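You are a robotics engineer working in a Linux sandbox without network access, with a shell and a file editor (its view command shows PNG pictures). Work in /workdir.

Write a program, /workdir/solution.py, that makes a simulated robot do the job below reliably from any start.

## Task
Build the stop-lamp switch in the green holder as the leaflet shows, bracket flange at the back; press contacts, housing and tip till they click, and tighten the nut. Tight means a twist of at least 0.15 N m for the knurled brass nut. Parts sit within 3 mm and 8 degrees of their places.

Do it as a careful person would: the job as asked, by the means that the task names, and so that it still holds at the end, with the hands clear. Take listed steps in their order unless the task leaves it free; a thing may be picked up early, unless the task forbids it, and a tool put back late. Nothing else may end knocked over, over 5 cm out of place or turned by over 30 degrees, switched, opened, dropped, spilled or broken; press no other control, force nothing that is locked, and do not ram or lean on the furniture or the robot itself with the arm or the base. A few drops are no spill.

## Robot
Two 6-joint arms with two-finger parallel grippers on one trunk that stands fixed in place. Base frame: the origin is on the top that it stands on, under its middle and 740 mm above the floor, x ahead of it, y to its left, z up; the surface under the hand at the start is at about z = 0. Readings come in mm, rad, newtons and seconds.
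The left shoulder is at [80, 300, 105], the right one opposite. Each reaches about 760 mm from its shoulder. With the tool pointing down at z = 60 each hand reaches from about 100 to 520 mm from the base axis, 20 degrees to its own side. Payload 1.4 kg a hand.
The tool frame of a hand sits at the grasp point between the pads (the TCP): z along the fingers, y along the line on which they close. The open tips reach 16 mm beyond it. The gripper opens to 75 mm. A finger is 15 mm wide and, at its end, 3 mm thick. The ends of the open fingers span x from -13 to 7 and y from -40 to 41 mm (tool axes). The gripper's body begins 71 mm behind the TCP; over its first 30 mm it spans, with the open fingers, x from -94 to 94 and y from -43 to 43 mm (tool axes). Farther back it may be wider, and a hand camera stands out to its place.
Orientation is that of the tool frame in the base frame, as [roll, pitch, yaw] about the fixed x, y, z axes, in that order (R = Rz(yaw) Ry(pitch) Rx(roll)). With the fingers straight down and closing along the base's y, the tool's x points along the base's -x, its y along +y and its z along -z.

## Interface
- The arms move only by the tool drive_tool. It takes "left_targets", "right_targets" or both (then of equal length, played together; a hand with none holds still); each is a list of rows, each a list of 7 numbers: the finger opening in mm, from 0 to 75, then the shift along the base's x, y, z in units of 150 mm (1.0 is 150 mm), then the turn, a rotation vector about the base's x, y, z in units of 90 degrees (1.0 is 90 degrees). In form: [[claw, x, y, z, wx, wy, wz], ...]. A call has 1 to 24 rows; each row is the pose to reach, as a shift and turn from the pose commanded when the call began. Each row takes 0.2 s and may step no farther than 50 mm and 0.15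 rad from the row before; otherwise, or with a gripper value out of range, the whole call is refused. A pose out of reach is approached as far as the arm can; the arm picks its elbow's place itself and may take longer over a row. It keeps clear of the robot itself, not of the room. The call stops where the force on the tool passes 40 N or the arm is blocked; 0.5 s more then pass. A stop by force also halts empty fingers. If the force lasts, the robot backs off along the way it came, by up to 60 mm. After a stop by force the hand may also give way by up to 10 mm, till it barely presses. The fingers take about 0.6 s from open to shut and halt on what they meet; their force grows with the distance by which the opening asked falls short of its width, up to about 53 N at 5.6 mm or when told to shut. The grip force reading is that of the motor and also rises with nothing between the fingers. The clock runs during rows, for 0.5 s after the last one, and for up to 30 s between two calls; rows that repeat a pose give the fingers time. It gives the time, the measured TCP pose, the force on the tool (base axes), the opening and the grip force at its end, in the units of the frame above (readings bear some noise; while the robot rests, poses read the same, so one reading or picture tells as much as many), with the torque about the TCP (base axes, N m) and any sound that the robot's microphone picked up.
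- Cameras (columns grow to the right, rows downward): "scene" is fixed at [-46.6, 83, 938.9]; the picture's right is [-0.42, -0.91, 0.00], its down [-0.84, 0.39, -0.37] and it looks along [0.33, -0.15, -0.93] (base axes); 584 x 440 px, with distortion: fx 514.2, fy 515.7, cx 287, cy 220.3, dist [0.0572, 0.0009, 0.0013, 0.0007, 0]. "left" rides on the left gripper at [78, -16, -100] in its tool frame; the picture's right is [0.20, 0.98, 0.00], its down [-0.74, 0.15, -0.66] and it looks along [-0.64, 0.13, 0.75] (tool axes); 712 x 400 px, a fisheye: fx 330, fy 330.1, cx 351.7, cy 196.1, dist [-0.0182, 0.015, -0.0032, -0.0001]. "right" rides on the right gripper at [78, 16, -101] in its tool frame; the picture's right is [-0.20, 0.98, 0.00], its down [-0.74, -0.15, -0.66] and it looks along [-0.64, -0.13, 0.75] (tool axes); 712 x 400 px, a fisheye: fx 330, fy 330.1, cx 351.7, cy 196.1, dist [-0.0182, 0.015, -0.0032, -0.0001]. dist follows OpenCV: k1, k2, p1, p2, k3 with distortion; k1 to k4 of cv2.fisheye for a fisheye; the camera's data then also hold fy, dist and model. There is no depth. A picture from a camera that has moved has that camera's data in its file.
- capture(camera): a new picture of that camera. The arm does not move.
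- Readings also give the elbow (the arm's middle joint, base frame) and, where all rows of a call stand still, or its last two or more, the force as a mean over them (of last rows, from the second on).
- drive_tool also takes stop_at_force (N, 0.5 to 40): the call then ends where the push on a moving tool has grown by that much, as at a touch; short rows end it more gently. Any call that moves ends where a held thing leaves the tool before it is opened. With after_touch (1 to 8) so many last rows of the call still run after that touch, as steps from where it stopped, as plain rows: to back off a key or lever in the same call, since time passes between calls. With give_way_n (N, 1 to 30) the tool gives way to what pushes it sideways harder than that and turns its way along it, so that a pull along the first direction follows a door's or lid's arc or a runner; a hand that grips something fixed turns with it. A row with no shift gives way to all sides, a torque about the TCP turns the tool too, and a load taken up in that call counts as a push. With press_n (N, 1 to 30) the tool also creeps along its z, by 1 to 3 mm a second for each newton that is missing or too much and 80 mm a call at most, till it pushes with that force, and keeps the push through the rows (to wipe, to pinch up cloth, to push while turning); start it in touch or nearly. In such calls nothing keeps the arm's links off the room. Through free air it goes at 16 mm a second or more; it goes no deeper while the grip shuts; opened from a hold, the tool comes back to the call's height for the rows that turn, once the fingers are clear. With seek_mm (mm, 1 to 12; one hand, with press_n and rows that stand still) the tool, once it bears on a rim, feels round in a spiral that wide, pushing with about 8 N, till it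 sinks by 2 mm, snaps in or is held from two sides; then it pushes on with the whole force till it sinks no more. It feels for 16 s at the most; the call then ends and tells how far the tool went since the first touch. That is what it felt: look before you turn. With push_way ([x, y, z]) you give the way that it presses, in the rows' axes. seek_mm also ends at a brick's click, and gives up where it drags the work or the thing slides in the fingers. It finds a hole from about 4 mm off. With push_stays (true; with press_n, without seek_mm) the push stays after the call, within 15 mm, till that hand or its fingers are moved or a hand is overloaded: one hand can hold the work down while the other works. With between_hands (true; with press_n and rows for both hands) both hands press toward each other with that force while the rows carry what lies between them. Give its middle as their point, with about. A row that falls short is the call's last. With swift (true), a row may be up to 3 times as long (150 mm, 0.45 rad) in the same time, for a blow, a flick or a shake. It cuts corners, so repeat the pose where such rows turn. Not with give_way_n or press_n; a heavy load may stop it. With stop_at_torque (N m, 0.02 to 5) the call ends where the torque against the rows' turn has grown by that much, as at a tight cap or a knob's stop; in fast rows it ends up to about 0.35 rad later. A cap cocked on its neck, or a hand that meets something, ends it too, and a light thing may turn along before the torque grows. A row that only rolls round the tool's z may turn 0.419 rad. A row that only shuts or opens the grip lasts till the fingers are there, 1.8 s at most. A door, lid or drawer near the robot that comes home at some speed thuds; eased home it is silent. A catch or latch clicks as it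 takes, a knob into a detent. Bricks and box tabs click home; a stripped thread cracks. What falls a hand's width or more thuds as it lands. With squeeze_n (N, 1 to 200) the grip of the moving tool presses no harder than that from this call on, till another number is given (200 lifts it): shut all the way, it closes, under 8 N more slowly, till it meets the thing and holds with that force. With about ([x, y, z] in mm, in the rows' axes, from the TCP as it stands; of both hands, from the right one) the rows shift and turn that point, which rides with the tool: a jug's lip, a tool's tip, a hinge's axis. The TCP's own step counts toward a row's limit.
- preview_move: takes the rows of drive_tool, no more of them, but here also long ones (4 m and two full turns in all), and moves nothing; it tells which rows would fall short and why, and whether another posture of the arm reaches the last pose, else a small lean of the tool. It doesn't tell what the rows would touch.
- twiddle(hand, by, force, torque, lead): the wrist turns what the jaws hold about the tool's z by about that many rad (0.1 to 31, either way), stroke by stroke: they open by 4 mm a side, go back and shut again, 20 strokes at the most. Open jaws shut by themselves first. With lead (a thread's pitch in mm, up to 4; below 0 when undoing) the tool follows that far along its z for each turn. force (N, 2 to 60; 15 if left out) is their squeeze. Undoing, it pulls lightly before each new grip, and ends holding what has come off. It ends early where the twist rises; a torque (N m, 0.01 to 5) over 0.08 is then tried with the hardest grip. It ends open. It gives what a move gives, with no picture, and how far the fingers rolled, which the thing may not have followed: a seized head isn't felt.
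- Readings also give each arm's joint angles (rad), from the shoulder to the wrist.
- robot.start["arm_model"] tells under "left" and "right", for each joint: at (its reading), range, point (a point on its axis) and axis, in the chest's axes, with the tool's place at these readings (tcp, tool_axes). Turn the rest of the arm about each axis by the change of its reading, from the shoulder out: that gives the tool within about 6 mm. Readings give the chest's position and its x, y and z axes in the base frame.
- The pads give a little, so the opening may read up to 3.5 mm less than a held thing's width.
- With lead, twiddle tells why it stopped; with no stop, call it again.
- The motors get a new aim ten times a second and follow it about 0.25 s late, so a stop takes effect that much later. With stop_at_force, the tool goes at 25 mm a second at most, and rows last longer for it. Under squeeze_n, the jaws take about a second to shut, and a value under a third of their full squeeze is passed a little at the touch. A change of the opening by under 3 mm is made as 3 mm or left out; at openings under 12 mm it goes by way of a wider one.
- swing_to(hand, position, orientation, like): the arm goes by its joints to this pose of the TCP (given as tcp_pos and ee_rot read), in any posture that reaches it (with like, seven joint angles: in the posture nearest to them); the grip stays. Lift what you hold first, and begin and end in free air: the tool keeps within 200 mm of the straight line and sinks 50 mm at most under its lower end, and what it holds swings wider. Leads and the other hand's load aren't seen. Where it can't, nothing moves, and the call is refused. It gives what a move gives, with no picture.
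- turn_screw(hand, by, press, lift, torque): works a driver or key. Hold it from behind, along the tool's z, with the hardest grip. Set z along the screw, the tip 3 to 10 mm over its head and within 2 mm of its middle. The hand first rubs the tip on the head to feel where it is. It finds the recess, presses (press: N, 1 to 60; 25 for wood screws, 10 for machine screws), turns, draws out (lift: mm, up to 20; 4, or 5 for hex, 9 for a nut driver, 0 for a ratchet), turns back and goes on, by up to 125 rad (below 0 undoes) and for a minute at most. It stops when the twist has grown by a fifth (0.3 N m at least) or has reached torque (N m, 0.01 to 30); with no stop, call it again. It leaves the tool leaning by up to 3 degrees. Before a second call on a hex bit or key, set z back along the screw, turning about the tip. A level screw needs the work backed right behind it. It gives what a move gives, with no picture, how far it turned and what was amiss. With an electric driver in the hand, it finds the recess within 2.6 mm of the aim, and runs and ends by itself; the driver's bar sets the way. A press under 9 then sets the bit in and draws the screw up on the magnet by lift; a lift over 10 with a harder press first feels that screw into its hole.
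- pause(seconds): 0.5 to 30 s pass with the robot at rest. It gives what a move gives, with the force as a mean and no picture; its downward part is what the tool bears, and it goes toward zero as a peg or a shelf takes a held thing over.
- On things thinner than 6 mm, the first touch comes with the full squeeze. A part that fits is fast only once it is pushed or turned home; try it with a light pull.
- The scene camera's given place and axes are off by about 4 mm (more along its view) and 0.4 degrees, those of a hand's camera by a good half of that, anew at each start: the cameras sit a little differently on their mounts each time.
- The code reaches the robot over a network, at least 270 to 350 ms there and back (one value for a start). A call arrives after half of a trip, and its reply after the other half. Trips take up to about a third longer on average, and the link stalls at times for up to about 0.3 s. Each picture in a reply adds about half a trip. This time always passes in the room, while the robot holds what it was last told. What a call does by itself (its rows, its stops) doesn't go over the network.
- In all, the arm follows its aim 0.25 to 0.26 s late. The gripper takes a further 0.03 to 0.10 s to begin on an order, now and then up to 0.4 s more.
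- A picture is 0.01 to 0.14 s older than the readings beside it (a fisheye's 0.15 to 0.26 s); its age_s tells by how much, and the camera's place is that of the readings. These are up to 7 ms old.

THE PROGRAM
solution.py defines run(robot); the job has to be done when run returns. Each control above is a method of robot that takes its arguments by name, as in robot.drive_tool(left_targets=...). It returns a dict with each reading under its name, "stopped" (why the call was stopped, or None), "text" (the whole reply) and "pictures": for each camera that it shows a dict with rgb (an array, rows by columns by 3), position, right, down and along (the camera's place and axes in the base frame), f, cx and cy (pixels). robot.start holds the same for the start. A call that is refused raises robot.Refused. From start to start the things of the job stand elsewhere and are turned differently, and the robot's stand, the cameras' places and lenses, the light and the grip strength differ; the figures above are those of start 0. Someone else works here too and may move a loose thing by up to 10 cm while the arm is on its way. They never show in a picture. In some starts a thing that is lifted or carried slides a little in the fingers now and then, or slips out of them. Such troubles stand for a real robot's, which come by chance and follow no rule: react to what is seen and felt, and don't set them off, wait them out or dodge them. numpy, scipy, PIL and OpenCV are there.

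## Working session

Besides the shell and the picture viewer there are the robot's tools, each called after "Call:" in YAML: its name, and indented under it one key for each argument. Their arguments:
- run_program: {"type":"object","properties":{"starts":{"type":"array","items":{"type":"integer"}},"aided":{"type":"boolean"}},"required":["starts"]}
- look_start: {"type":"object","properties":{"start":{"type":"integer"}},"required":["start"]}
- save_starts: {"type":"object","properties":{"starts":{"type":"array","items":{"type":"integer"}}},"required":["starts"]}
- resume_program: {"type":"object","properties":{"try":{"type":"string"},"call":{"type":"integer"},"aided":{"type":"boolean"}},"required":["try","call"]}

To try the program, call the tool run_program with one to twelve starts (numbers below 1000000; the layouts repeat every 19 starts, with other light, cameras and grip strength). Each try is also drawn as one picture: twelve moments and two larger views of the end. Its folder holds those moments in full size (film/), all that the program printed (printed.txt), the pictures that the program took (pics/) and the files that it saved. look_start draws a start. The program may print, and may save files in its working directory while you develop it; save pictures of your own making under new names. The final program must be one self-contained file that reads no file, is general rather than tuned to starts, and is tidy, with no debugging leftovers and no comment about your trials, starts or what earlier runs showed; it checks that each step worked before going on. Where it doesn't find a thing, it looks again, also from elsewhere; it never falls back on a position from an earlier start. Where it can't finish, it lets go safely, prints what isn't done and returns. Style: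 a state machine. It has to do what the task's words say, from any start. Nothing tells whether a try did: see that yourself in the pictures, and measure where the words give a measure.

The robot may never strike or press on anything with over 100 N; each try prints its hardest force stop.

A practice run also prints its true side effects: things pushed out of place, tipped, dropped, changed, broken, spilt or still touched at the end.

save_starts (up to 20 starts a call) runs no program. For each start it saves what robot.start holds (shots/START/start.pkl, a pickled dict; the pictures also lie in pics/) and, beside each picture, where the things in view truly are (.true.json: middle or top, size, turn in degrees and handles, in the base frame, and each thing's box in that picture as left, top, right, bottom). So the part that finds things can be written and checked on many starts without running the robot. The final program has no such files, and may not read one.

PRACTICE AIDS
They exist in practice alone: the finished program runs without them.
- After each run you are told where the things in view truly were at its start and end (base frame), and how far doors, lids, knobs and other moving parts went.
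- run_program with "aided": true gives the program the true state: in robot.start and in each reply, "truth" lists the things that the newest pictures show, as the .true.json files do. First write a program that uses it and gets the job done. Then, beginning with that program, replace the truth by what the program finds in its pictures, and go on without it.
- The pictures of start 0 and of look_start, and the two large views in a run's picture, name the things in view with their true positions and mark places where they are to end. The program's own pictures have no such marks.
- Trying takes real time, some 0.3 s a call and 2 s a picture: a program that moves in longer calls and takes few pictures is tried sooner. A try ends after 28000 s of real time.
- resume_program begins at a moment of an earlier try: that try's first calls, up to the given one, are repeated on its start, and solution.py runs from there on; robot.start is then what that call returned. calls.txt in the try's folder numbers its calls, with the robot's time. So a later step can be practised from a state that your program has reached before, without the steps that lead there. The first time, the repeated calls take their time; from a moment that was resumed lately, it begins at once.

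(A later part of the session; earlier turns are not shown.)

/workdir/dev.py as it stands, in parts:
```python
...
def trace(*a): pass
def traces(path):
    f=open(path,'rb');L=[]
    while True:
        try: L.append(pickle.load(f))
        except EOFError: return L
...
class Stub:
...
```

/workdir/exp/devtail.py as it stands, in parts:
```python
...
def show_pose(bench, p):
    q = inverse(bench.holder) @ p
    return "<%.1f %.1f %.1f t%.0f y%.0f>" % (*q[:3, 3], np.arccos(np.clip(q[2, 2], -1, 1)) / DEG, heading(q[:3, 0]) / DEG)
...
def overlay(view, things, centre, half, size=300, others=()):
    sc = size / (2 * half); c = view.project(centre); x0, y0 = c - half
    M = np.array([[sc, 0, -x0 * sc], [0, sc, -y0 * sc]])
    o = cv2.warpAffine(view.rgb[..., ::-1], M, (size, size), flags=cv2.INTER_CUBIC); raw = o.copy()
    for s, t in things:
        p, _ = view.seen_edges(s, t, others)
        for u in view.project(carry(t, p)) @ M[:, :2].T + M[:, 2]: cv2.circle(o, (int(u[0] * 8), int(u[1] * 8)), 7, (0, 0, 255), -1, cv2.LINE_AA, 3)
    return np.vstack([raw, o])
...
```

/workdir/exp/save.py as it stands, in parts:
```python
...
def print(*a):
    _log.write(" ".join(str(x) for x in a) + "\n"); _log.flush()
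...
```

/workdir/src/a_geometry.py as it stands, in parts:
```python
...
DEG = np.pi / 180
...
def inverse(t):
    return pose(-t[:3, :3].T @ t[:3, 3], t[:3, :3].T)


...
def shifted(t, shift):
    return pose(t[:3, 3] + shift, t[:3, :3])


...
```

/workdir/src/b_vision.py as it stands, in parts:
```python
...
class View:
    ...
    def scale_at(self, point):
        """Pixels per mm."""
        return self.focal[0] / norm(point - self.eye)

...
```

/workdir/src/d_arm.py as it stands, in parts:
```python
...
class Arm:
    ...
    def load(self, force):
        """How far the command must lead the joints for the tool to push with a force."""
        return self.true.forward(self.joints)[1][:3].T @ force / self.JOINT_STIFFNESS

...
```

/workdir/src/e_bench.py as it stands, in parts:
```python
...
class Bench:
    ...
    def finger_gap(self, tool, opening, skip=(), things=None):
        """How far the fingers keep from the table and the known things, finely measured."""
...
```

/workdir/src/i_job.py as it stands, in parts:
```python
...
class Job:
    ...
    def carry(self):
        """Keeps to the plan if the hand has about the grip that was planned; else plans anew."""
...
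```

```bash
cd /workdir && grep -n "EXTRA" runs/024_start*/log.txt | grep -v "snap\|'stopped" | sed 's/runs.024_start//; s/.log.txt:[0-9]*://' | awk '{k=substr($0,1,2) substr($0,80,60)} k!=p {print substr($0,1,260)} {p=k}' | head -30; W=300 ./lg 024 31 | sed -n '/== find washer/,/== find nut/p' | grep -v "EXTRA" | head -40
```

```text
28[286] EXTRA drive_tool {'right hand out of reach, approached as far as the arm can': "row 6 (row 6: the arm would meet the robot's body; short by 4.0 mm and 0.157 rad)"}
28[287] EXTRA drive_tool {'right hand out of reach, approached as far as the arm can': "row 1 (row 1: the arm would meet the robot's body; short by 7.0 mm and 0.122 rad)"}
28[589] EXTRA drive_tool {'right hand out of reach, approached as far as the arm can': "row 15 (row 15: the arm would meet the robot's body; short by 4.0 mm and 0.035 rad)"}
28[591] EXTRA drive_tool {'right hand out of reach, approached as far as the arm can': "row 1 (row 1: the arm would meet the robot's body; short by 4.0 mm and 0.035 rad)"}
28[605] EXTRA drive_tool {'right hand out of reach, approached as far as the arm can': 'row 8 (row 8: joint 4 at its end (1 is at the shoulder); short by 13.0 mm and 0.017 rad)'}
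28[611] EXTRA drive_tool {'right hand out of reach, approached as far as the arm can': "row 5 (row 5: the arm would meet the robot's body; short by 8.0 mm and 0.122 rad)"}
28[613] EXTRA drive_tool {'right hand out of reach, approached as far as the arm can': "row 2 (row 2: the arm would meet the robot's body; short by 4.0 mm and 0.122 rad)"}
28[615] EXTRA drive_tool {'right hand out of reach, approached as far as the arm can': "row 1 (row 1: the arm would meet the robot's body; short by 4.0 mm and 0.105 rad)"}
28[630] EXTRA drive_tool {'right hand out of reach, approached as far as the arm can': 'row 16 (row 16: joint 6 at its end (1 is at the shoulder); short by 7.0 mm and 0.122 rad)'}
28[631] EXTRA drive_tool {'right hand out of reach, approached as far as the arm can': 'row 1 (row 1: joint 6 at its end (1 is at the shoulder); short by 9.0 mm and 0.105 rad)'}
28[638] EXTRA drive_tool {'right hand out of reach, approached as far as the arm can': "row 5 (row 5: the arm would meet the robot's body; short by 6.0 mm and 0.105 rad)"}
28[640] EXTRA drive_tool {'right hand out of reach, approached as far as the arm can': "row 1 (row 1: the arm would meet the robot's body; short by 12.0 mm and 0.052 rad)"}
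28[650] EXTRA drive_tool {'right hand out of reach, approached as far as the arm can': "row 2 (row 2: the arm would meet the robot's body; short by 4.0 mm and 0.017 rad)"}
28[651] EXTRA drive_tool {'right hand out of reach, approached as far as the arm can': "row 1 (row 1: the arm would meet the robot's body; short by 3.0 mm and 0.017 rad)"}
28[656] EXTRA drive_tool {'right hand out of reach, approached as far as the arm can': 'row 7 (row 7: joint 4 at its end (1 is at the shoulder); short by 17.0 mm and 0.017 rad)'}
28[662] EXTRA drive_tool {'right hand out of reach, approached as far as the arm can': "row 5 (row 5: the arm would meet the robot's body; short by 6.0 mm and 0.105 rad)"}
28[664] EXTRA drive_tool {'right hand out of reach, approached as far as the arm can': "row 2 (row 2: the arm would meet the robot's body; short by 4.0 mm and 0.122 rad)"}
28[666] EXTRA drive_tool {'right hand out of reach, approached as far as the arm can': "row 1 (row 1: the arm would meet the robot's body; short by 4.0 mm and 0.105 rad)"}
28[667] EXTRA drive_tool {'right hand out of reach, approached as far as the arm can': "row 2 (row 2: the arm would meet the robot's body; short by 4.0 mm and 0.105 rad)"}
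28[669] EXTRA drive_tool {'right hand out of reach, approached as far as the arm can': "row 1 (row 1: the arm would meet the robot's body; short by 4.0 mm and 0.052 rad)"}
28[681] EXTRA drive_tool {'right hand out of reach, approached as far as the arm can': 'row 15 (row 15: joint 6 at its end (1 is at the shoulder); short by 7.0 mm and 0.122 rad)'}
28[682] EXTRA drive_tool {'right hand out of reach, approached as far as the arm can': 'row 1 (row 1: joint 6 at its end (1 is at the shoulder); short by 9.0 mm and 0.122 rad)'}
28[689] EXTRA drive_tool {'right hand out of reach, approached as far as the arm can': "row 5 (row 5: the arm would meet the robot's body; short by 7.0 mm and 0.105 rad)"}
28[691] EXTRA drive_tool {'right hand out of reach, approached as far as the arm can': "row 1 (row 1: the arm would meet the robot's body; short by 12.0 mm and 0.052 rad)"}
28[701] EXTRA drive_tool {'right hand out of reach, approached as far as the arm can': "row 2 (row 2: the arm would meet the robot's body; short by 5.0 mm and 0.035 rad)"}
28[702] EXTRA drive_tool {'right hand out of reach, approached as far as the arm can': "row 1 (row 1: the arm would meet the robot's body; short by 3.0 mm and 0.017 rad)"}
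28[707] EXTRA drive_tool {'right hand out of reach, approached as far as the arm can': 'row 7 (row 7: joint 4 at its end (1 is at the shoulder); short by 10.0 mm and 0.017 rad)'}
28[713] EXTRA drive_tool {'right hand out of reach, approached as far as the arm can': "row 5 (row 5: the arm would meet the robot's body; short by 6.0 mm and 0.105 rad)"}
28[715] EXTRA drive_tool {'right hand out of reach, approached as far as the arm can': "row 2 (row 2: the arm would meet the robot's body; short by 4.0 mm and 0.122 rad)"}
28[717] EXTRA drive_tool {'right hand out of reach, approached as far as the arm can': "row 1 (row 1: the arm would meet the robot's body; short by 3.0 mm and 0.105 rad)"}
[458] == find washer t=813 cpu=83 mem=273
[458] way 4.4 3264 570 {right <-51.4 -143.0 4.9 t0 y120> c4.0 lean0 cl120 w24 o33 d0.0 tip[ 0.  -0.3  0.1]} {right <0.2 0.4 62.2 t0 y0> c0.4 lean0 cl1 w24 o29 d2.0 tip[ 0.  -0.3  0.1]}
[460] sight 0.92 True (0.1 0.0 -0.0 | 0.0 -0.0 -0.0)
[462] take 6.9 (4.6 -1.1 -2.8 | -0.0 -0.8 -0.0)
[463] register right 2 0.81 529 (1.4 -0.1 2.8 | -0.0 -0.7 0.1)
[463] sight 0.55 True (0.3 0.0 -0.1 | 0.0 0.2 0.0)
[464] STOPPED drive_tool stopped in row 3 (right hand): the force on the tool passed its limit at 50 N (the readings are from after the stop); the commanded pose is now the measured one
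[464] TROUBLE take stopped in row 3 (right hand): the force on the tool passed its limit at 50 N (the readings are from after the stop); the commanded pose is now the measured one
[464] == recover washer t=837 cpu=95 mem=273
[466] == audit washer t=843 cpu=95 mem=273
[472] check bracket 0.93 0.69 167 (0.4 -0.6 0.4 | 0.8 -0.9 -0.2) <0.6 -0.1 60.6 t1 y3>
[472] == find washer t=860 cpu=96 mem=273
[474] locate washer 2 [(0.55, '<145.9 -194.7 -0.0 t0 y-0>'), (0.32, '<-58.2 -168.5 17.0 t0 y0>')]
[478] inspect washer 0.4 <147.1 -189.7 -0.0 t0 y-0>
[480] locate washer 2 [(0.92, '<-51.3 -142.9 4.9 t0 y0>'), (0.11, '<-51.9 -110.6 4.9 t0 y0>')]
[484] inspect washer 0.92 <-51.3 -142.8 4.9 t0 y0>
[484] way 7.2 3256 580 {right <-51.3 -142.8 4.9 t0 y120> c6.7 lean0 cl120 w24 o33 d0.0 tip[ 0.  -0.3  0.1]} {right <0.2 0.4 62.2 t0 y0> c0.5 lean0 cl1 w24 o29 d2.0 tip[ 0.  -0.3  0.1]}
[486] sight 0.92 True (-0.0 -0.2 0.0 | 0.1 -0.1 -0.0)
[488] take 6.9 (5.3 1.1 -2.9 | 0.8 -1.5 -0.1)
[489] register right 2 0.83 499 (2.1 -0.1 2.5 | -0.1 -0.9 0.3)
[489] sight 0.62 True (0.2 0.1 -0.0 | -0.1 0.2 -0.0)
[490] STOPPED drive_tool stopped in row 4 (right hand): the force on the tool passed its limit at 51 N (the readings are from after the stop); the commanded pose is now the measured one
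[490] TROUBLE take stopped in row 4 (right hand): the force on the tool passed its limit at 51 N (the readings are from after the stop); the commanded pose is now the measured one
[490] == recover washer t=908 cpu=109 mem=273
[492] == audit washer t=914 cpu=109 mem=273
[496] check bracket 0.9 0.69 151 (0.4 -0.2 0.3 | -0.4 -0.8 -0.4) <0.6 0.2 60.5 t1 y3>
[496] == find washer t=921 cpu=110 mem=273
[498] locate washer 3 [(0.92, '<-51.2 -143.2 4.9 t0 y0>'), (0.92, '<-51.1 -143.2 4.9 t0 y0>'), (0.41, '<-58.9 -165.3 17.0 t0 y0>')]
[502] inspect washer 0.9 <-51.2 -143.0 4.9 t0 y0>
[502] way 2.9 5012 599 {right <-51.2 -143.0 4.9 t0 y-180> c2.5 lean0 cl-180 w24 o33 d0.0 tip[ 0.  -0.3  0.1]} {right <0.2 0.4 62.2 t0 y0> c0.4 lean0 cl1 w24 o29 d2.0 tip[ 0.  -0.3  0.1]}
[504] sight 0.92 True (-0.1 -0.2 -0.1 | -0.1 -0.0 0.0)
[506] take 6.9 (0.4 -0.1 0.0 | 0.0 -0.1 -0.1)
[507] sight 0.74 True (0.1 -0.3 0.1 | 0.1 -0.0 -0.0)
[508] take 2.4 (-0.5 0.2 -0.5 | 0.4 0.1 0.1)
[509] sight 0.85 True (0.0 0.1 0.0 | 0.1 0.0 0.0)
[514] take 1.4 (-0.3 0.1 -0.6 | 0.1 -0.0 -0.0)
[515] moves 4:-0.4,-0.4,1.2(10N)
[515] touch (0.3 0.3 -0.6 | 0.1 -0.2 -0.0) [-1.   0.4 10.1]
[516] shut 21.8 23.8 38.8
[518] weigh 1 0.74 0.83 92 (1.4 -0.2 1.0 | -0.1 2.2 0.0) 21.8
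```

```bash
cd /workdir && grep -h "EXTRA" runs/024_start31/log.txt | grep -v snap | cut -c1-250; cat > t4.py <<'EOF'
from dev import *
for t in traces('runs/024_start31/trace.pkl'):
    if 459<=t['call']<=465 or 485<=t['call']<=490:
        r=t['reply']; print(t['call'],t['state'],len(t['batch']),r['right_tcp_pos'],np.round(np.array(r['right_ee_rot'])/DEG,1),r['right_contact_force'],r['right_wrist_torque'],((t['batch'][-1]-t['read'])*1e3).round(),t['read'].round(2),r['right_elbow'])
EOF
python3 t4.py; ls runs/024_start31/pics | tr '\n' ' ' | cut -c1-200; ls runs/024_start31/film
```

```text
[464] EXTRA drive_tool {'stopped in row 3 (right hand)': 'the force on the tool passed its limit at 50 N (the readings are from after the stop); the commanded pose is now the measured one'}
[490] EXTRA drive_tool {'stopped in row 4 (right hand)': 'the force on the tool passed its limit at 51 N (the readings are from after the stop); the commanded pose is now the measured one'}
459 take 9 [264.0, -322.6, 75.5] [ 178.6   -1.  -151.9] [1.2, -0.3, 0.5] [-0.01, 0.02, -0.05] [ 7.  1. -4. -5.  9. -2.] [-0.02 -0.07  2.09  1.14  1.56 -0.51] [63.0, -300.1, 367.9]
461 take 14 [264.5, -322.3, 31.6] [ 179.2   -1.8 -151.1] [0.1, 5.3, 23.0] [-0.36, -0.19, 0.09] [  1.  11.   9. -35.   6.  -4.] [-0.   -0.    2.22  0.96  1.57 -0.51] [78.9, -299.8, 369.0]
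462 take 3 [262.1, -322.1, 29.1] [ 178.8   -2.  -151.4] [2.7, 6.3, 28.3] [-0.53, -0.18, 0.13] [ -2.  16.   7. -51.  -7.  -7.] [-0.01 -0.    2.23  0.96  1.57 -0.51] [78.9, -299.8, 369.0]
464 take 4 [264.4, -322.1, 31.9] [ 179.1   -1.5 -151.4] [0.6, 3.5, 18.3] [-0.31, -0.19, 0.1] [ -7.  47.  35. -90.  -8.  -8.] [-0.   -0.01  2.22  0.96  1.57 -0.5 ] [78.0, -300.0, 369.0]
465 recover 3 [264.1, -320.9, 33.5] [ 178.9   -1.5 -151.4] [0.9, 0.5, 0.7] [0.01, 0.0, -0.03] [-3.  2.  4. -8.  2. -3.] [-0.   -0.01  2.21  0.97  1.57 -0.5 ] [78.0, -300.0, 369.0]
485 take 13 [261.6, -321.2, 71.7] [ 178.5   -1.7 -152. ] [-2.3, 0.5, -1.4] [0.04, 0.02, -0.02] [  1.  -2. -17.   1.   7. -11.] [-0.01 -0.06  2.1   1.14  1.56 -0.5 ] [63.9, -300.1, 368.9]
487 take 13 [264.4, -324.6, 31.3] [ 179.4   -2.1 -151.1] [1.4, 5.2, 22.3] [-0.36, -0.14, 0.01] [  2.   4.   3. -35.   4.  -7.] [-0.01 -0.    2.22  0.96  1.58 -0.51] [79.9, -300.1, 369.0]
488 take 3 [262.1, -323.6, 28.6] [ 179.3   -2.7 -151.1] [2.0, 4.1, 26.8] [-0.43, -0.17, 0.18] [ -3.   2.   6. -56. -22.   5.] [-0.    0.01  2.22  0.96  1.58 -0.51] [81.0, -300.1, 368.9]
490 take 4 [264.5, -324.1, 31.5] [ 179.9   -2.1 -151.4] [0.4, 3.7, 18.3] [-0.31, -0.17, 0.1] [ -9.  30.  34. -93. -35.   3.] [-0.   -0.    2.22  0.96  1.59 -0.5 ] [78.9, -299.9, 369.0]
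000_left.json 000_left.png 000_right.json 000_right.png 000_scene.json 000_scene.png 002_right.json 002_right.png 005_left.json 005_left.png 006_scene.json 006_scene.png 009_left.json 009_left.png 011
00_0s.png
01_47s.png
02_87s.png
03_166s.png
04_269s.png
05_370s.png
06_565s.png
07_737s.png
08_921s.png
09_1134s.png
10_1331s.png
11_1596s.png
```

View /workdir/runs/024_start31/film.png

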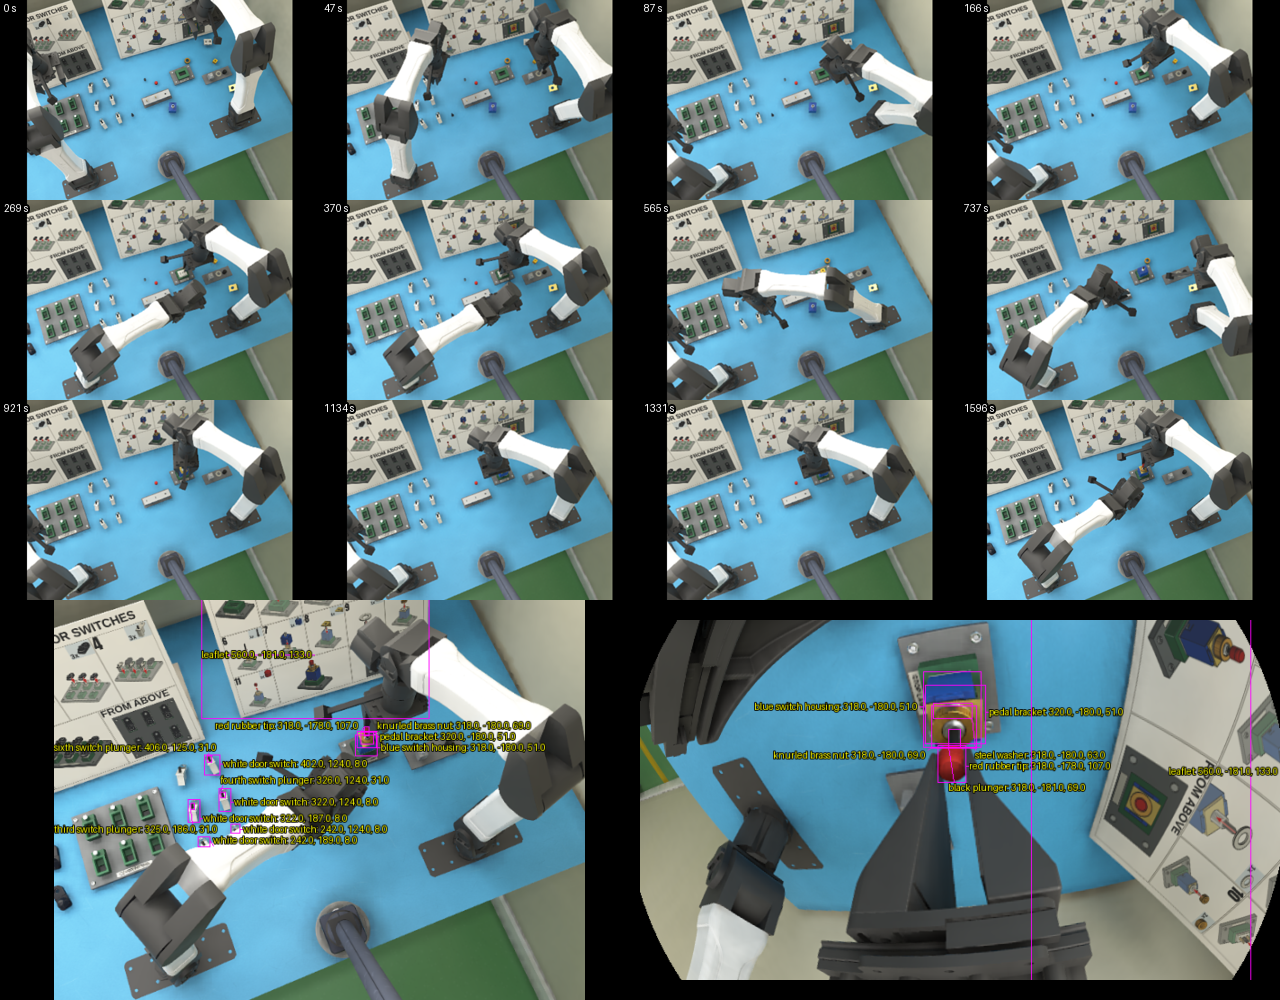

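```bash
cd /workdir && ls runs/024_start31/ck | sed -n '/washer/p' | head -3; cat > t4.py <<'EOF'
from dev import *
job=load('runs/024_start31/ck/0458_washer_take.pkl',Stub())['job']; b=job.bench; h=job.hold
print('stand',show_pose(b,b.things['stand'][1]), 'post',carry(inverse(b.holder)@b.things['stand'][1],(0,-32.3,17)))
print([round(b.finger_gap(shifted(h.tool,l*Z),h.opening,('washer',)),1) for l in (0,3,8,12,16)])
ims=[]
for n in ('0460','0463'):
    d=load(glob.glob('runs/024_start31/snap/%s*.pkl'%n)[0]); v=d['views'][0]
    ims.append(overlay(v,[d['things']['stand'],d['part']],d['part'][1][:3,3]+[0,-10,10],45*v.scale_at(d['part'][1][:3,3]),480))
cv2.imwrite('v/a.png',np.hstack([np.hstack([i[:480],i[480:]]) for i in ims[1:]]))
EOF
python3 t4.py
```

```text
0458_washer_find.pkl
0458_washer_plan.pkl
0458_washer_take.pkl
stand <-54.7 -135.0 -0.0 t0 y0> post [ -54.72 -167.28   16.97]
[0.1, 0.6, 1.1, 1.1, 4.0]
```

View /workdir/v/a.png

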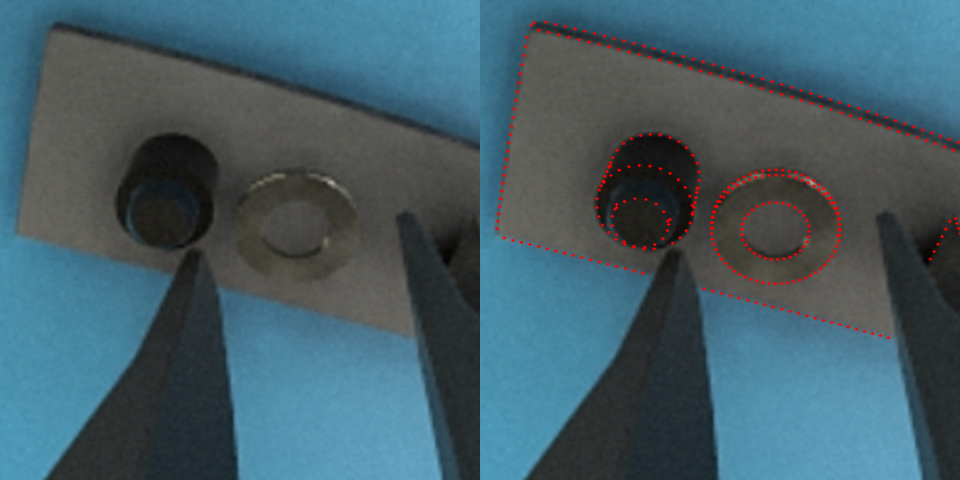

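```bash
cd /workdir && W=250 ./lg 024 31 | grep -A12 -m1 "way there is blocked" | head -3;  W=250 ./lg 024 31 | grep -B6 -m1 "way there is blocked" | head -6; W=250 ./lg 024 31 | tail -4; echo; W=250 ./lg 024 28 | grep -v "EXTRA\|anchor" | sed -n '/== find base/,/== find slider/p' | grep -v "moves\|weigh\|host\|register\|snap" | cut -c1-210 | head -100
```

```text
[864] TROUBLE put_down the way there is blocked
[864] == recover tip t=1562 cpu=145 mem=275
[865] way 5.3 18449 18 {right <-177.7 120.6 0.0 t0 y105> c5.3 lean3 cl105 w13 o18 d1.0 tip[-0.2 -2.2  0.7]} {right <-177.7 120.6 0.0 t0 y105> c0.0 lean0 cl105 w13 o22 d0.0 tip[ 0.  -0.8  3. ]} {right <0.2 0.1 80.8 t0 y46> c0.0 lean0 cl47 w13 o18 d0.0
[863] stall 0 -1.4
[863] TROUBLE insert it jams at the entry
[863] == recover tip t=1560 cpu=143 mem=273
[864] way 5.3 18449 10 {right <-177.7 120.6 0.0 t0 y45> c5.3 lean3 cl45 w13 o18 d1.0 tip[-0.2 -2.2  0.7]} {right <-177.7 120.6 0.0 t0 y45> c0.0 lean0 cl45 w13 o22 d0.0 tip[ 0.  -0.8  3. ]} {right <0.2 0.1 80.8 t0 y46> c0.0 lean0 cl47 w13 o18 d0.0 tip
[864] carry {right <-177.7 120.6 0.0 t0 y45> c5.3 lean3 cl45 w13 o18 d1.0 tip[-0.2 -2.2  0.7]}
[864] == put_down tip t=1562 cpu=144 mem=275
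[873] == put_down tip t=1592 cpu=164 mem=276
[873] TROUBLE put_down the way there is blocked
[873] == finish tip t=1592 cpu=165 mem=276
[874] TROUBLE finish the way there is blocked

[68] == find base t=122 cpu=37 mem=281
[68] way 1.3 471 12 {right <-73.9 248.9 0.0 t0 y125> c0.8 lean15 cl-145 w34 o43 d0.0 tip[ 1.4  0.  15.3]} {right <0.0 0.0 11.0 t0 y0> c0.6 lean15 cl90 w34 o39 d0.0 tip[ 1.4  0.  15.3]}
[70] sight 0.85 False (-0.7 3.4 2.0 | 0.1 0.2 -0.2)
[72] take 19.3 (-0.3 0.9 -0.4 | 0.2 -0.1 -0.0)
[73] sight 0.88 False (-0.2 1.4 1.1 | 0.5 0.3 0.0)
[75] take 1.0 (0.7 -0.1 1.5 | -0.2 -0.2 0.1)
[76] sight 0.84 False (-0.4 -1.2 -0.6 | 0.1 -0.0 -0.3)
[81] take 0.0 (-0.5 0.6 -0.4 | 0.4 -0.0 0.2)
[82] shut 28.9 34 36.7
[82] TROUBLE take the fingers didn't close on it as planned
[82] == recover base t=172 cpu=38 mem=282
[84] == audit base t=177 cpu=38 mem=282
[88] == find base t=185 cpu=38 mem=282
[90] locate base 3 [(0.54, '<68.8 301.7 23.6 t144 y98>'), (0.49, '<-9.6 303.7 23.6 t144 y85>'), (0.48, '<-79.2 311.7 21.6 t137 y69>')]
[94] inspect base 0.4 <80.7 299.9 12.3 t71 y-160>
[98] inspect base 0.5 <-11.7 308.2 23.6 t144 y89>
[102] inspect base 0.45 <-83.7 302.3 28.0 t180 y98>
[104] locate base 2 [(0.81, '<-73.6 249.3 0.0 t0 y123>'), (0.5, '<-80.9 295.4 12.3 t71 y-160>')]
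[108] inspect base 0.8 <-73.9 248.9 0.0 t0 y124>
[108] way 1.3 459 9 {right <-73.9 248.9 0.0 t0 y124> c0.8 lean15 cl124 w28 o37 d0.0 tip[ 0.  -1.4 15.3]} {right <0.0 0.0 11.0 t0 y-180> c0.5 lean15 cl-180 w28 o33 d0.0 tip[ 0.  -1.4 15.3]}
[111] sight 0.83 True (0.2 0.4 0.3 | 0.5 -0.3 -0.0)
[114] take 19.3 (0.0 -1.3 0.2 | -0.1 -0.1 0.0)
[115] sight 0.78 True (-0.3 0.7 0.5 | 0.3 -0.3 0.4)
[118] take 1.0 (-0.6 -1.0 -0.8 | -0.3 0.2 0.1)
[119] sight 0.74 True (0.4 0.2 0.4 | 0.3 -0.2 -0.1)
[121] take 0.0 (-0.2 0.4 0.4 | 0.1 0.1 -0.0)
[122] shut 27.0 28.1 37.2
[124] carry {right <0.0 0.0 11.0 t0 y-180> c0.5 lean15 cl-180 w28 o33 d0.0 tip[ 0.  -1.4 15.3]}
[129] way 1.5 1 1 {right <0.0 0.0 11.0 t0 y-180> c1.5 lean16 cl180 w28 o33 d0.0 tip[-0.  -5.3 14.5]}
[129] carry {right <0.0 0.0 11.0 t0 y-180> c1.5 lean16 cl180 w28 o33 d0.0 tip[-0.  -5.3 14.5]}
[134] == insert base t=285 cpu=54 mem=282
[151] sunk to (-0.1 -0.1 0.1 | 0.1 -0.0 -0.2)
[155] check base 0.85 0.94 429 (0.4 -0.3 -0.1 | 0.1 0.0 -0.3) <0.4 -0.3 10.9 t0 y-0>
[155] == find rightcontact t=310 cpu=55 mem=282
[155] way 0.0 117 2 {right <-54.7 139.1 5.9 t0 y-180> c0.0 lean0 cl-180 w10 o19 d0.0 tip[ 0.  -0.8 20. ]} {right <0.4 -9.3 15.1 t0 y180> c0.0 lean0 cl180 w10 o15 d0.0 tip[ 0.  -0.8 20. ]}
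[159] sight 0.71 True (-0.3 0.3 -0.0 | 0.0 -0.0 0.0)
[161] take 13.0 (0.2 -0.2 -0.1 | 0.1 -0.2 0.1)
[162] sight 0.8 True (0.2 2.6 0.1 | -0.0 -0.0 0.0)
[163] take 1.0 (-0.2 -0.4 -0.5 | -0.1 0.1 0.1)
[164] sight 0.78 True (0.2 0.5 -0.0 | 0.0 0.0 -0.0)
[170] take 0.0 (-0.8 1.2 -0.2 | 0.3 0.1 0.1)
[179] TROUBLE take the fingers can't get down beside it
[179] == recover rightcontact t=350 cpu=56 mem=282
[181] == audit rightcontact t=354 cpu=56 mem=282
[185] check base 0.86 0.96 440 (0.4 -0.2 -0.2 | 0.3 0.1 0.2) <0.4 -0.2 10.8 t0 y-0>
[185] == find rightcontact t=361 cpu=57 mem=282
[187] locate right contact 3 [(0.74, '<-55.2 138.0 6.0 t0 y0>'), (0.65, '<-54.7 138.1 5.9 t0 y0>'), (0.17, '<-46.2 84.1 5.9 t0 y0>')]
[191] inspect right contact 0.83 <-55.1 138.6 5.9 t0 y0>
[191] way 2.5 117 14 {right <-55.1 138.6 5.9 t0 y-180> c2.5 lean0 cl-180 w10 o19 d0.0 tip[ 0.  -0.8 20. ]} {right <0.4 -9.3 15.0 t0 y180> c0.0 lean0 cl-180 w10 o15 d0.0 tip[ 0.  -0.8 20. ]}
[193] sight 0.72 True (0.0 0.8 -0.0 | -0.0 0.0 0.0)
[194] take 13.0 (-0.3 -0.1 0.2 | -0.3 -0.0 -0.1)
[195] sight 0.81 True (0.2 -0.6 -0.0 | 0.0 -0.0 -0.0)
[196] take 1.0 (-0.1 -0.7 -0.3 | -0.0 0.1 0.0)
[197] sight 0.81 True (0.2 0.1 -0.0 | 0.0 0.0 -0.0)
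[198] take 0.0 (0.6 -0.0 0.3 | -0.1 -0.3 -0.1)
[199] shut 8.4 9.8 53.3
[201] carry {right <0.4 -9.3 15.0 t0 y180> c0.0 lean0 cl-180 w10 o15 d0.0 tip[ 0.  -0.8 20. ]}
[206] == insert rightcontact t=402 cpu=60 mem=282
[224] sunk to (-0.2 -0.2 0.1 | -0.1 0.1 -0.2)
[225] press 4 [ 1.9  3.7 11.7] (-0.2 0.2 -0.2 | 0.1 -0.0 -0.1)
[226] press 8 [-0.2  0.2 11.2] (-0.5 0.5 -0.7 | 0.1 -0.0 -0.0)
[227] press 12 [-0.1  2.  13. ] (-0.8 0.8 -1.8 | 0.1 0.0 -0.0)
[232] check right contact 0.82 0.86 91 (0.1 -0.1 0.2 | 0.3 0.0 -0.9) <0.5 -9.4 15.3 t0 y-1>
[232] == find leftcontact t=435 cpu=61 mem=282
[232] way 0.4 123 2 {right <-55.3 175.6 6.0 t0 y-180> c0.1 lean8 cl-180 w10 o19 d0.0 tip[ 0.  -1.4 20.1]} {right <0.5 8.7 15.2 t0 y180> c0.3 lean8 cl180 w10 o15 d0.0 tip[ 0.  -1.4 20.1]}
[235] sight 0.76 True (0.4 4.1 0.1 | -0.1 -0.0 0.0)
[237] take 13.6 (0.1 0.4 -0.2 | 0.0 -0.2 -0.0)
[238] sight 0.8 True (0.0 0.3 -0.0 | 0.0 0.0 -0.0)
[239] take 1.0 (0.2 0.2 0.2 | -0.0 0.0 -0.0)
[240] sight 0.78 True (0.1 0.4 0.0 | -0.0 0.0 -0.0)
[241] take 0.0 (-0.0 0.3 -0.2 | -0.1 0.1 0.1)
[242] shut 8.4 9.8 52.2
[244] carry {right <0.5 8.7 15.2 t0 y180> c0.3 lean8 cl180 w10 o15 d0.0 tip[ 0.  -1.4 20.1]}
[250] == insert leftcontact t=472 cpu=63 mem=282
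[267] sunk to (-0.4 0.0 0.8 | 0.1 0.1 -0.3)
[268] press 4 [-1.6 -2.1  6.9] (-0.5 0.0 0.2 | 0.0 0.2 -0.3)
[269] press 8 [ 0.7 -0.6 13.2] (-0.9 0.5 0.0 | 0.1 0.2 -0.3)
[270] press 12 [ 1.1  0.8 15.9] (-1.2 -0.1 -1.2 | 0.1 0.3 -0.4)
[275] check left contact 0.85 0.91 97 (-0.1 -0.3 0.2 | -0.2 0.4 -1.7) <0.4 8.4 15.3 t0 y-2>
[275] == find spring t=504 cpu=64 mem=282
[275] way 13.4 33122 2501 {right <-338.4 -266.0 -0.2 t0 y-135> c3.2 lean37 cl-135 w8 o17 d0.0 tip[0.  2.1 5.9]} {right <-178.7 21.5 -0.2 t0 y30> c7.6 lean38 cl30 w8 o13 d0.0 tip[0.  2.1 5.9]} {right <-178.7 21.
[277] TROUBLE take the way there is blocked
[277] == recover spring t=504 cpu=115 mem=292
[279] == audit spring t=547 cpu=115 mem=292
[283] == find spring t=553 cpu=115 mem=292
[285] locate spring 8 [(0.49, '<-24.1 -363.7 4.0 t90 y90>'), (0.47, '<-62.1 -364.1 4.0 t90 y93>'), (0.42, '<-97.0 -363.6 4.0 t90 y89>')]
[285] inspect spring 0.0 False
[285] inspect spring 0.0 False
right joints allow a turn about the tool's z of: [0.0, -1.396]
chest position: [-0.2, -0.0, 105.0]
chest axes: [[1.0, 0.0, 0.0], [0.0, 1.0, 0.0], [0.0, 0.0, 1.0]]
[288] inspect spring 0.27 <-106.5 -361.0 4.0 t90 y90>
right joints allow a turn about the tool's z of: [0.0, -1.396]
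chest position: [-0.2, -0.0, 105.0]
chest axes: [[1.0, 0.0, 0.0], [0.0, 1.0, 0.0], [0.0, 0.0, 1.0]]
[290] locate spring 3 [(0.35, '<-207.9 -361.1 4.0 t90 y92>'), (0.34, '<-80.8 -157.5 4.0 t90 y-174>'), (0.29, '<-122.9 -145.1 4.0 t90 y-143>')]
[292] locate spring 4 [(0.6, '<27.6 -51.1 4.0 t90 y-112>'), (0.44, '<201.4 -166.3 4.0 t90 y105>'), (0.29, '<-30.6 -360.4 4.0 t90 y89>')]
[296] inspect spring 0.12 <26.3 -48.9 4.0 t90 y-171>
[300] inspect spring 0.2 <214.3 -179.1 4.0 t90 y-113>
[302] locate spring 4 [(0.54, '<1.6 -21.5 12.0 t90 y90>'), (0.51, '<-54.9 72.4 8.9 t90 y84>'), (0.35, '<-8.8 -47.0 4.0 t90 y100>')]
```

```bash
cd /workdir && cat src/f_find.py src/h_setup.py
```

```text
# ---------------------------------------------------------------------------- finding things

def lying_flat(shift, yaw):
    """Firmness of a pose that may slide and turn on the table."""
    return stiffness([shift, shift, 0.05], [0.001, 0.001, yaw])


def blobs(view, tint, height, smallest, largest):
    """Places of the patches of a colour whose area, in mm^2 at that height, is in a range."""
    mask = np.uint8(view.tint(tint) > 0.5)
    _, _, stats, centres = cv2.connectedComponentsWithStats(mask)
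    found = []
    for area, pixel in zip(stats[1:, 4], centres[1:]):
        if area >= 3 and view.ray(pixel)[2] < -0.35:
            point = view.at_height(pixel, height)
            if smallest <= area * (norm(point - view.eye) / view.focal[0]) ** 2 <= largest:
                found.append(point)
    return found


def holder_candidates(view):
    """Poses of the holder that the scene picture allows, the likeliest first."""
    fits = []
    for point in blobs(view, "green", 20, 400, 4500):
        if not 120 < point[0] < 520 or abs(point[1]) > 450:
            continue
        place = pose(point * [1, 1, 0])
        pixel = view.project(place[:3, 3])
        search = Search(view, pixel, 12, span_in(view, HOLDER, place))
        tries = [(*search.peak(search.edge_scores(HOLDER, place @ spun(Z, yaw))), yaw)
                 for yaw in np.arange(-45, 46, 5) * DEG]
        score, shift, yaw = max(tries, key=lambda t: t[0])
        start = pose(view.at_height(pixel + shift, 0), turn(Z * yaw))
        fit = fit_thing([view], HOLDER, start, lying_flat(5, 0.1), reaches=NARROW)
        fits.append((score + fit.agreement, fit.pose))
    return sorted(fits, key=lambda f: -f[0])


def register(bench, view, names=("holder", "rack", "stand"), rough=False):
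    """Fits a hand camera's pose to the fixtures in its picture; False if they don't show."""
    others = [thing for name, thing in bench.things.items() if name not in names] + bench.loads()
    fixtures = [bench.things[name] for name in names if name in bench.things]
    counts = [len(view.seen_edges(*thing, others)[0]) * (norm(thing[1][:3, 3] - view.eye) < 330)
              for thing in fixtures]
    if sum(counts) < 70 and not rough:
        return False
    clearest = fixtures[int(np.argmax(counts))]
    fixtures = [thing for thing, count in zip(fixtures, counts) if count or rough]
    prior, fits = view.pose, []
    for depth, radius in ((0, 56), (-7, 56), (7, 56)) if rough else ((0, 0), (0, 16), (-3, 16), (3, 16)):
        view.pose = shifted(prior, depth * unit(clearest[1][:3, 3] - prior[:3, 3]))
        if radius:
            aim_camera(view, *clearest, radius, np.arange(-8, 9, 2) * DEG if rough else (0,))
        firmness = stiffness(12, 0.06) if rough else stiffness(2, 0.01)
        fits.append(fit_camera(view, fixtures, firmness, others, prior=None if rough else prior))
        if fits[-1].agreement > 0.78:
            break
    fit = max(fits, key=lambda f: f.agreement)
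    view.registered = fit.agreement > 0.55 and fit.count > 70
    view.pose = fit.pose if view.registered else prior
    if fit.agreement < 0.72 or norm(gap(fit.pose, prior)[:3]) > 2.2: note("register", view.arm.side, len(fits), round(fit.agreement, 2), fit.count, show(gap(fit.pose, prior)))  # dev
    if view.registered:
        view.arm.learn(view, fit.information)
    return view.registered


def colour_of(bench, view, kind, name):
    """Where a picture has the kind's colour, where it is open, and where known things have it too."""
    known = [thing for key, thing in bench.things.items() if key != name]
    opened = np.float32(1 - (cv2.dilate(view.mask(view.hands()), np.ones((7, 7), np.uint8)) | view.blind))
    alike = view.mask(known, tint=kind.tint) | view.mask([t for t in known if t[0].tints[0] is None])
    if kind.tint == "white":
        alike |= view.mask(known, tint="grey")
    alike = np.float32(cv2.dilate(alike, np.ones((3, 3), np.uint8)))
    return view.tint(kind.tint) * opened * (1 - alike), opened, alike


def seeds(bench, view, kind, name):
    """Places, at the height of the kind's middle, where a picture shows a patch that may be it."""
    colour = colour_of(bench, view, kind, name)[0]
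    mask = cv2.morphologyEx(np.uint8(colour > 0.45), cv2.MORPH_CLOSE, np.ones((3, 3), np.uint8))
    _, _, stats, centres = cv2.connectedComponentsWithStats(mask)
    height, found = carry(kind.rests[0], kind.centre)[2], []
    for area, pixel in zip(stats[1:, 4], centres[1:]):
        if area < 6 or view.ray(pixel)[2] > -0.5:
            continue
        point = view.at_height(pixel, height)
        share = area / (view.scale_at(point) * kind.size) ** 2
        near = -30 < point[0] < bench.holder[0, 3] + 230 and -420 < point[1] - bench.holder[1, 3] < 350
        if 0.035 < share < 1.6 and near and not bench.floor.beyond[bench.floor.cell(point)]:
            found.append(point)
    return found


def view_merit(view, kind, point):
    """How well a picture shows a thing at a place: large, from above and uncovered."""
    ring = point + kind.size / 2 * np.array([[0, 0, 0], [1, 0, 0], [-1, 0, 0], [0, 1, 0], [0, -1, 0]])
    free = view.shows(view.project(ring), 6) & ~view.hidden(ring, (), 2)
    steep = -unit(point - view.eye)[2]
    return view.scale_at(point) * free[0] * free.mean() ** 3 * min(1, 1.4 * steep) ** 2


class Finder:
    """Tries poses of one thing on the part of a picture around a point."""

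    def __init__(self, bench, view, kind, name, point, radius):
        self.bench, self.view, self.kind, self.name = bench, view, kind, name
        self.pixel, scale = view.project(point), view.scale_at(point)
        self.search = Search(view, self.pixel, radius * scale + 2, 0.75 * kind.size * scale + 12)
        colour, opened, self.alike = colour_of(bench, view, kind, name)
        self.colour, self.opened = self.search.cut(colour), self.search.cut(opened * (1 - self.alike))
        self.others = bench.near(point, 90, skip=(name,))

    def fill(self, place):
        return self.search.fill_scores(self.kind.shape, place, self.kind.tint, self.colour, self.opened)

    def slide(self, place):
        """The best score of a pose slid over its level, and that pose."""
        score, shift = self.search.peak(self.search.edge_scores(self.kind.shape, place) + 0.6 * self.fill(place))
        middle = carry(place, self.kind.centre)
        return score, shifted(place, self.view.at_height(self.view.project(middle) + shift, middle[2]) - middle)

    def judge(self, place, leaning=False):
        """Fits a pose to the edges; its score from 0 to 1 and the fitted pose."""
        firmness = stiffness([3, 3, 0.7 if leaning else 0.03], self.kind.play(place, 0.035 if leaning else 0.001),
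                             pivot=place[:3, :3] @ self.kind.centre)
        fit = fit_thing([self.view], self.kind.shape, place, firmness, self.others, (4, 3, 2.2, 1.6, 1.6))
        return self.score(fit), fit.pose

    def score(self, fit):
        middle = carry(fit.pose, self.kind.centre)
        shift = np.round(self.view.project(middle) - self.pixel).astype(int).clip(-self.search.radius, self.search.radius)
        centred = shifted(fit.pose, self.view.at_depth(self.view.project(middle) - shift, middle) - middle)
        fill = self.fill(centred)[shift[1] + self.search.radius, shift[0] + self.search.radius]
        outline = self.view.mask([(self.kind.shape, fit.pose)])
        share = 0.45 * (1 - (outline * self.alike).sum() / (outline.sum() + 1))
        return float((0.55 * fit.agreement * min(1, fit.count / 25) + share * fill) / (0.6 + 0.89 * share))

    def refind(self, place):
        return self.judge(self.slide(place)[1])

    def best(self, rests, levels=None, leaning=False):
        """The best of all turns of some rests, on the table or on a fixture, or leaning on something."""
        tries = []
        for rest in rests:
            height = carry(rest, self.kind.centre)[2]
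            for level in self.levels(height) if levels is None else levels:
                foot = self.view.at_height(self.pixel, level + height) - height * Z
                tries += [self.slide(pose(foot, turn(Z * yaw)) @ rest) for yaw in self.kind.yaws(rest)]
        tries.sort(key=lambda t: -t[0])
        judged = sorted((self.judge(place) for _, place in tries[:4]), key=lambda t: -t[0])
        score, place = judged[0]
        if leaning and score > 0.2 and self.bench.distance(carry(place, self.kind.corners), (self.name,)) < 5:
            for value, leaned in (self.judge(self.lean(start), True) for _, start in judged):
                if value > max(score, judged[0][0] + 0.08):
                    score, place = value, leaned
        return score, place

    def lean(self, place):
        """The best pose with any tilt, moved along the line of sight till it touches something."""
        kind, view = self.kind, self.view
        firmness = stiffness([2.5, 2.5, 0.7], [0.2, 0.2, 0.15], pivot=place[:3, :3] @ kind.centre)
        place = hunt([view], kind, place, firmness, self.others).pose
        ray = unit(carry(place, kind.centre) - view.eye)
        for _ in range(4):
            skin = carry(place, kind.shape.skin(3))
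            place = shifted(place, ray * min(skin[:, 2].min(), self.bench.distance(skin, (self.name,)) + 0.3))
        return place

    def levels(self, height):
        levels = {0.0}
        for level in (0, 8, 20):
            top = self.bench.support(self.view.at_height(self.pixel, level + height))
            if abs(top - level) < 7:
                levels.add(round(top, 1))
        return levels


def homes(bench, kind):
    """Poses on the fixtures that are made for a kind of part."""
    rack, stand = (bench.things.get(name, (None, None))[1] for name in ("rack", "stand"))
    places = {"contact": [(rack, (0, y, 6)) for y in (-42, -4, 4, 42)],
              "plunger": [(rack, (0, y, 14.9)) for y in (-37.3, 37.3)],
              "washer": [(stand, (0, -32.3, 17))] + [(stand, (0, y, 4.9)) for y in (-12, -4, 4, 11)]}
    return [shifted(fixture, fixture[:3, :3] @ point) for key, entries in places.items() if KINDS[key] is kind
            for fixture, point in entries if fixture is not None]


def clusters(bench, views, kind, name):
    """One point for each place where the pictures show the kind's colour."""
    points = [(view_merit(view, kind, point), point) for view in views for point in seeds(bench, view, kind, name)]
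    kept = []
    for merit, point in sorted(points, key=lambda p: -p[0]):
        if merit > 0.3 and all(norm(point - other) > 4 + 0.25 * kind.size for other in kept):
            kept.append(point)
    return kept


def sighting(bench, views, kind, name, point, attempt):
    """The pose that attempt(finder) gives near a point, scored in the two pictures that show it best."""
    ranked = sorted(views, key=lambda view: -view_merit(view, kind, point))[:2]
    ranked = [view for view in ranked if view_merit(view, kind, point) > 0.3]
    if not ranked:
        return 0.0, None
    score, place = attempt(Finder(bench, ranked[0], kind, name, point, 3 + 0.25 * kind.size))
    if len(ranked) > 1 and score > 0.25:
        second = Finder(bench, ranked[1], kind, name, carry(place, kind.centre), 2.5).refind(place)[0]
        areas = [share * view.mask([(kind.shape, place)]).sum() + 1 for share, view in zip((0.6, 0.4), ranked)]
        score = np.average([score, second], weights=areas)
    return score, place


def at_home(bench, views, kind, name, home):
    point = carry(home, kind.centre)
    broadside = [view for view in views if not kind.shape.sheets or abs(unit(point - view.eye) @ home[:3, 1]) > 0.2]
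    return sighting(bench, broadside or views, kind, name, point, lambda finder: finder.refind(home))


def candidates(bench, views, kind, name, rests, levels=None):
    return [sighting(bench, views, kind, name, point, lambda finder: finder.best(rests, levels))
            for point in clusters(bench, views, kind, name)]


def locate_fixture(bench, views, name):
    """The pose of the rack or the stand that best fits all pictures of it, or None."""
    kind, fits = KINDS[name], []
    for score, place in sorted(candidates(bench, views, kind, name, [pose()], [0.0]), key=lambda f: -f[0])[:4]:
        if score > 0.5:
            place = pose(place[:3, 3] * [1, 1, 0], turn(Z * heading(place[:3, 0])))
            near = [view for view in views if view.registered and view_merit(view, kind, place[:3, 3]) > 0.4]
            if near:
                clearest = max(near, key=lambda view: view_merit(view, kind, place[:3, 3]))
                place = Finder(bench, clearest, kind, name, carry(place, kind.centre), 9).slide(place)[1]
                fits.append(fit_thing(near, kind.shape, place, lying_flat(4, 0.05), bench.near(place[:3, 3], 150)))
    note("fixture", name, [(round(f.agreement, 2), f.count, show_pose(bench, f.pose)) for f in fits])  # dev
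    fit = max(fits, key=lambda f: f.agreement, default=None)
    return fit.pose if fit is not None and fit.agreement > 0.45 else None


def locate(bench, views, kind, name, rests):
    """The (score, pose) pairs that the pictures offer for a part, the best first."""
    twins = [place[:3, 3] for key, (shape, place) in bench.things.items() if key != name and shape is kind.shape]

    def ranked(found):
        return sorted((f for f in found if f[0] > 0 and all(norm(f[1][:3, 3] - twin) > 8 for twin in twins)),
                      key=lambda f: -f[0])

    found = ranked(at_home(bench, views, kind, name, home) for home in homes(bench, kind))
    if not found or found[0][0] < 0.62:
        found = ranked(found + candidates(bench, views, kind, name, rests))
    note("locate", name, len(found), [(round(s, 2), show_pose(bench, p)) for s, p in found[:3]])  # dev
    return found


# ---------------------------------------------------------------------------- looking about

class Trouble(Exception):
    """A step could not be done."""


CALIBRATION_LOOKS = [(255, 0, 0, 0, 0), (230, 50, 0, 0, 0.3), (200, 95, 0, 0, 0), (205, 20, 20, 5, -0.4),
                     (205, -45, 0, 0, -0.3), (200, -95, 0, 0, 0), (205, -20, -18, 5, 0.4), (200, 0, 0, 22, 0)]


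def fit_mounts(bench):
    """Draws both hands back and finds their cameras' seats from the open and the narrow fingers."""
    for arm in (bench.right, bench.left):
        views = [(View(bench.robot.start["pictures"][arm.side]), arm.opening)]
        arm.grip = 14.0
        arm.travel([bench.parking(arm)])
        views.append((arm.look(), arm.opening))
        score = arm.fit_mount(views)
        note(arm.side, "mount", round(score, 2), arm.mount[:3, 3].round(2))  # dev


def calibrate(bench, arm):
    """Looks at the holder from many postures to learn the arm's errors; gives the pictures."""
    views = []
    for distance, spin, tilt, lean, aside in CALIBRATION_LOOKS:
        goal = bench.outlook(arm, carry(bench.holder, 15 * Z), distance, spin * DEG * arm.sign,
                             tilt * DEG, lean * DEG, (aside, -0.22, 1))
        if goal is not None and bench.go(arm, goal):
            view = bench.look(arm)
            if (len(arm.sightings) > 3 and register(bench, view)) or register(bench, view, rough=True):
                views.append(view)
    return views


def look_at(bench, arm, target, distance=225, spins=(0, 50, -50, 100)):
    """A picture of a place on the table, or None if the hand can't get a view of it."""
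    for spin in spins:
        goal = bench.outlook(arm, target, distance, spin * DEG * arm.sign, sight=(0, -0.17, 1))
        if goal is not None and bench.go(arm, goal):
            view = bench.look(arm)
            register(bench, view)
            return view
    return None


def sweep(bench, arm, shift=0):
    """Yields pictures of the arm's half of the table."""
    for index, y in enumerate((-270, -140, -10) if arm is bench.right else (120, 250)):
        for x in (130, 260, 390)[::1 if index % 2 == 0 else -1]:
            target = np.array([x + shift, bench.holder[1, 3] + y - shift, 0])
            target[0] = max(target[0], arm.base[0] + np.sqrt(max(0, 160 ** 2 - (target[1] - arm.base[1]) ** 2)))
            spins = (60, 100, 0, -60) if x < 200 else (0, 50, -50, 100)
            view = look_at(bench, arm, target, spins=spins[::-1] if shift else spins)
            if view is not None:
                yield view


def look_round(bench, point, distance):
    """Yields pictures of a place from two sides, taken by the hand that is better placed for it."""
    arms = sorted((bench.right, bench.left), key=lambda arm: norm(point - arm.base) - 90 * arm.sign)
    for spins in ((45, 80, 15, 120), (-45, -80, -15, -120)):
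        for arm in arms:
            view = look_at(bench, arm, point, distance, spins)
            if view is not None:
                yield view
                break


def inspect(bench, kind, name, place):
    """Looks closely at what may be a part, however it lies; its score and its pose."""
    point = carry(place, kind.centre)
    views = list(look_round(bench, point, 185))
    found = [sighting(bench, views, kind, name, point, lambda finder: finder.best(kind.rests, leaning=True))]
    found += [at_home(bench, views, kind, name, home) for home in homes(bench, kind)
              if norm(carry(home, kind.centre) - point) < 15]
    score, place = max(found, key=lambda f: f[0])
    note("inspect", name, round(score, 2), place is not None and show_pose(bench, place))  # dev
    if place is not None: snap(Dev.job, views, [(kind.shape, place)])  # dev
    return score, place


def search(bench, kind, name, point):
    """Looks for a part round a point, then all over the table; its pose, or None.

    The longer the search lasts, the less clear a sighting has to be.
    """
    right, left = bench.right, bench.left
    right.grip = left.grip = 14.0
    beside = [] if point is None else [point * [1, 1, 0] + way for way in (0 * X, 70 * X, -70 * X, 70 * Y, -70 * Y)]
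    rounds = [look_round(bench, spot, 250) for spot in beside]
    sweeps = [sweep(bench, arm, shift) for shift in (0, 50) for arm in (right, left)]
    inspected, best = [(spot, 1.0) for spot in bench.ruled_out], (0.0, None)
    for count, view in enumerate(itertools.chain(*rounds[:3], *sweeps[:2], *rounds[3:], *sweeps[2:])):
        for score, place in locate(bench, [view], kind, name, kind.rests)[:3]:
            centre = carry(place, kind.centre)
            if score > 0.42 and all(norm(centre - other) > 10 or score > old + 0.1 for other, old in inspected):
                inspected.append((centre, score))
                score, place = inspect(bench, kind, name, place)
                expected = point is not None and norm(centre - point) < 10
                best = max(best, (score + 0.08 * expected, place), key=lambda found: found[0])
                if best[0] > 0.6:
                    break
        if best[0] > max(0.45, 0.6 - 0.007 * count):
            return best[1]
    return None
```

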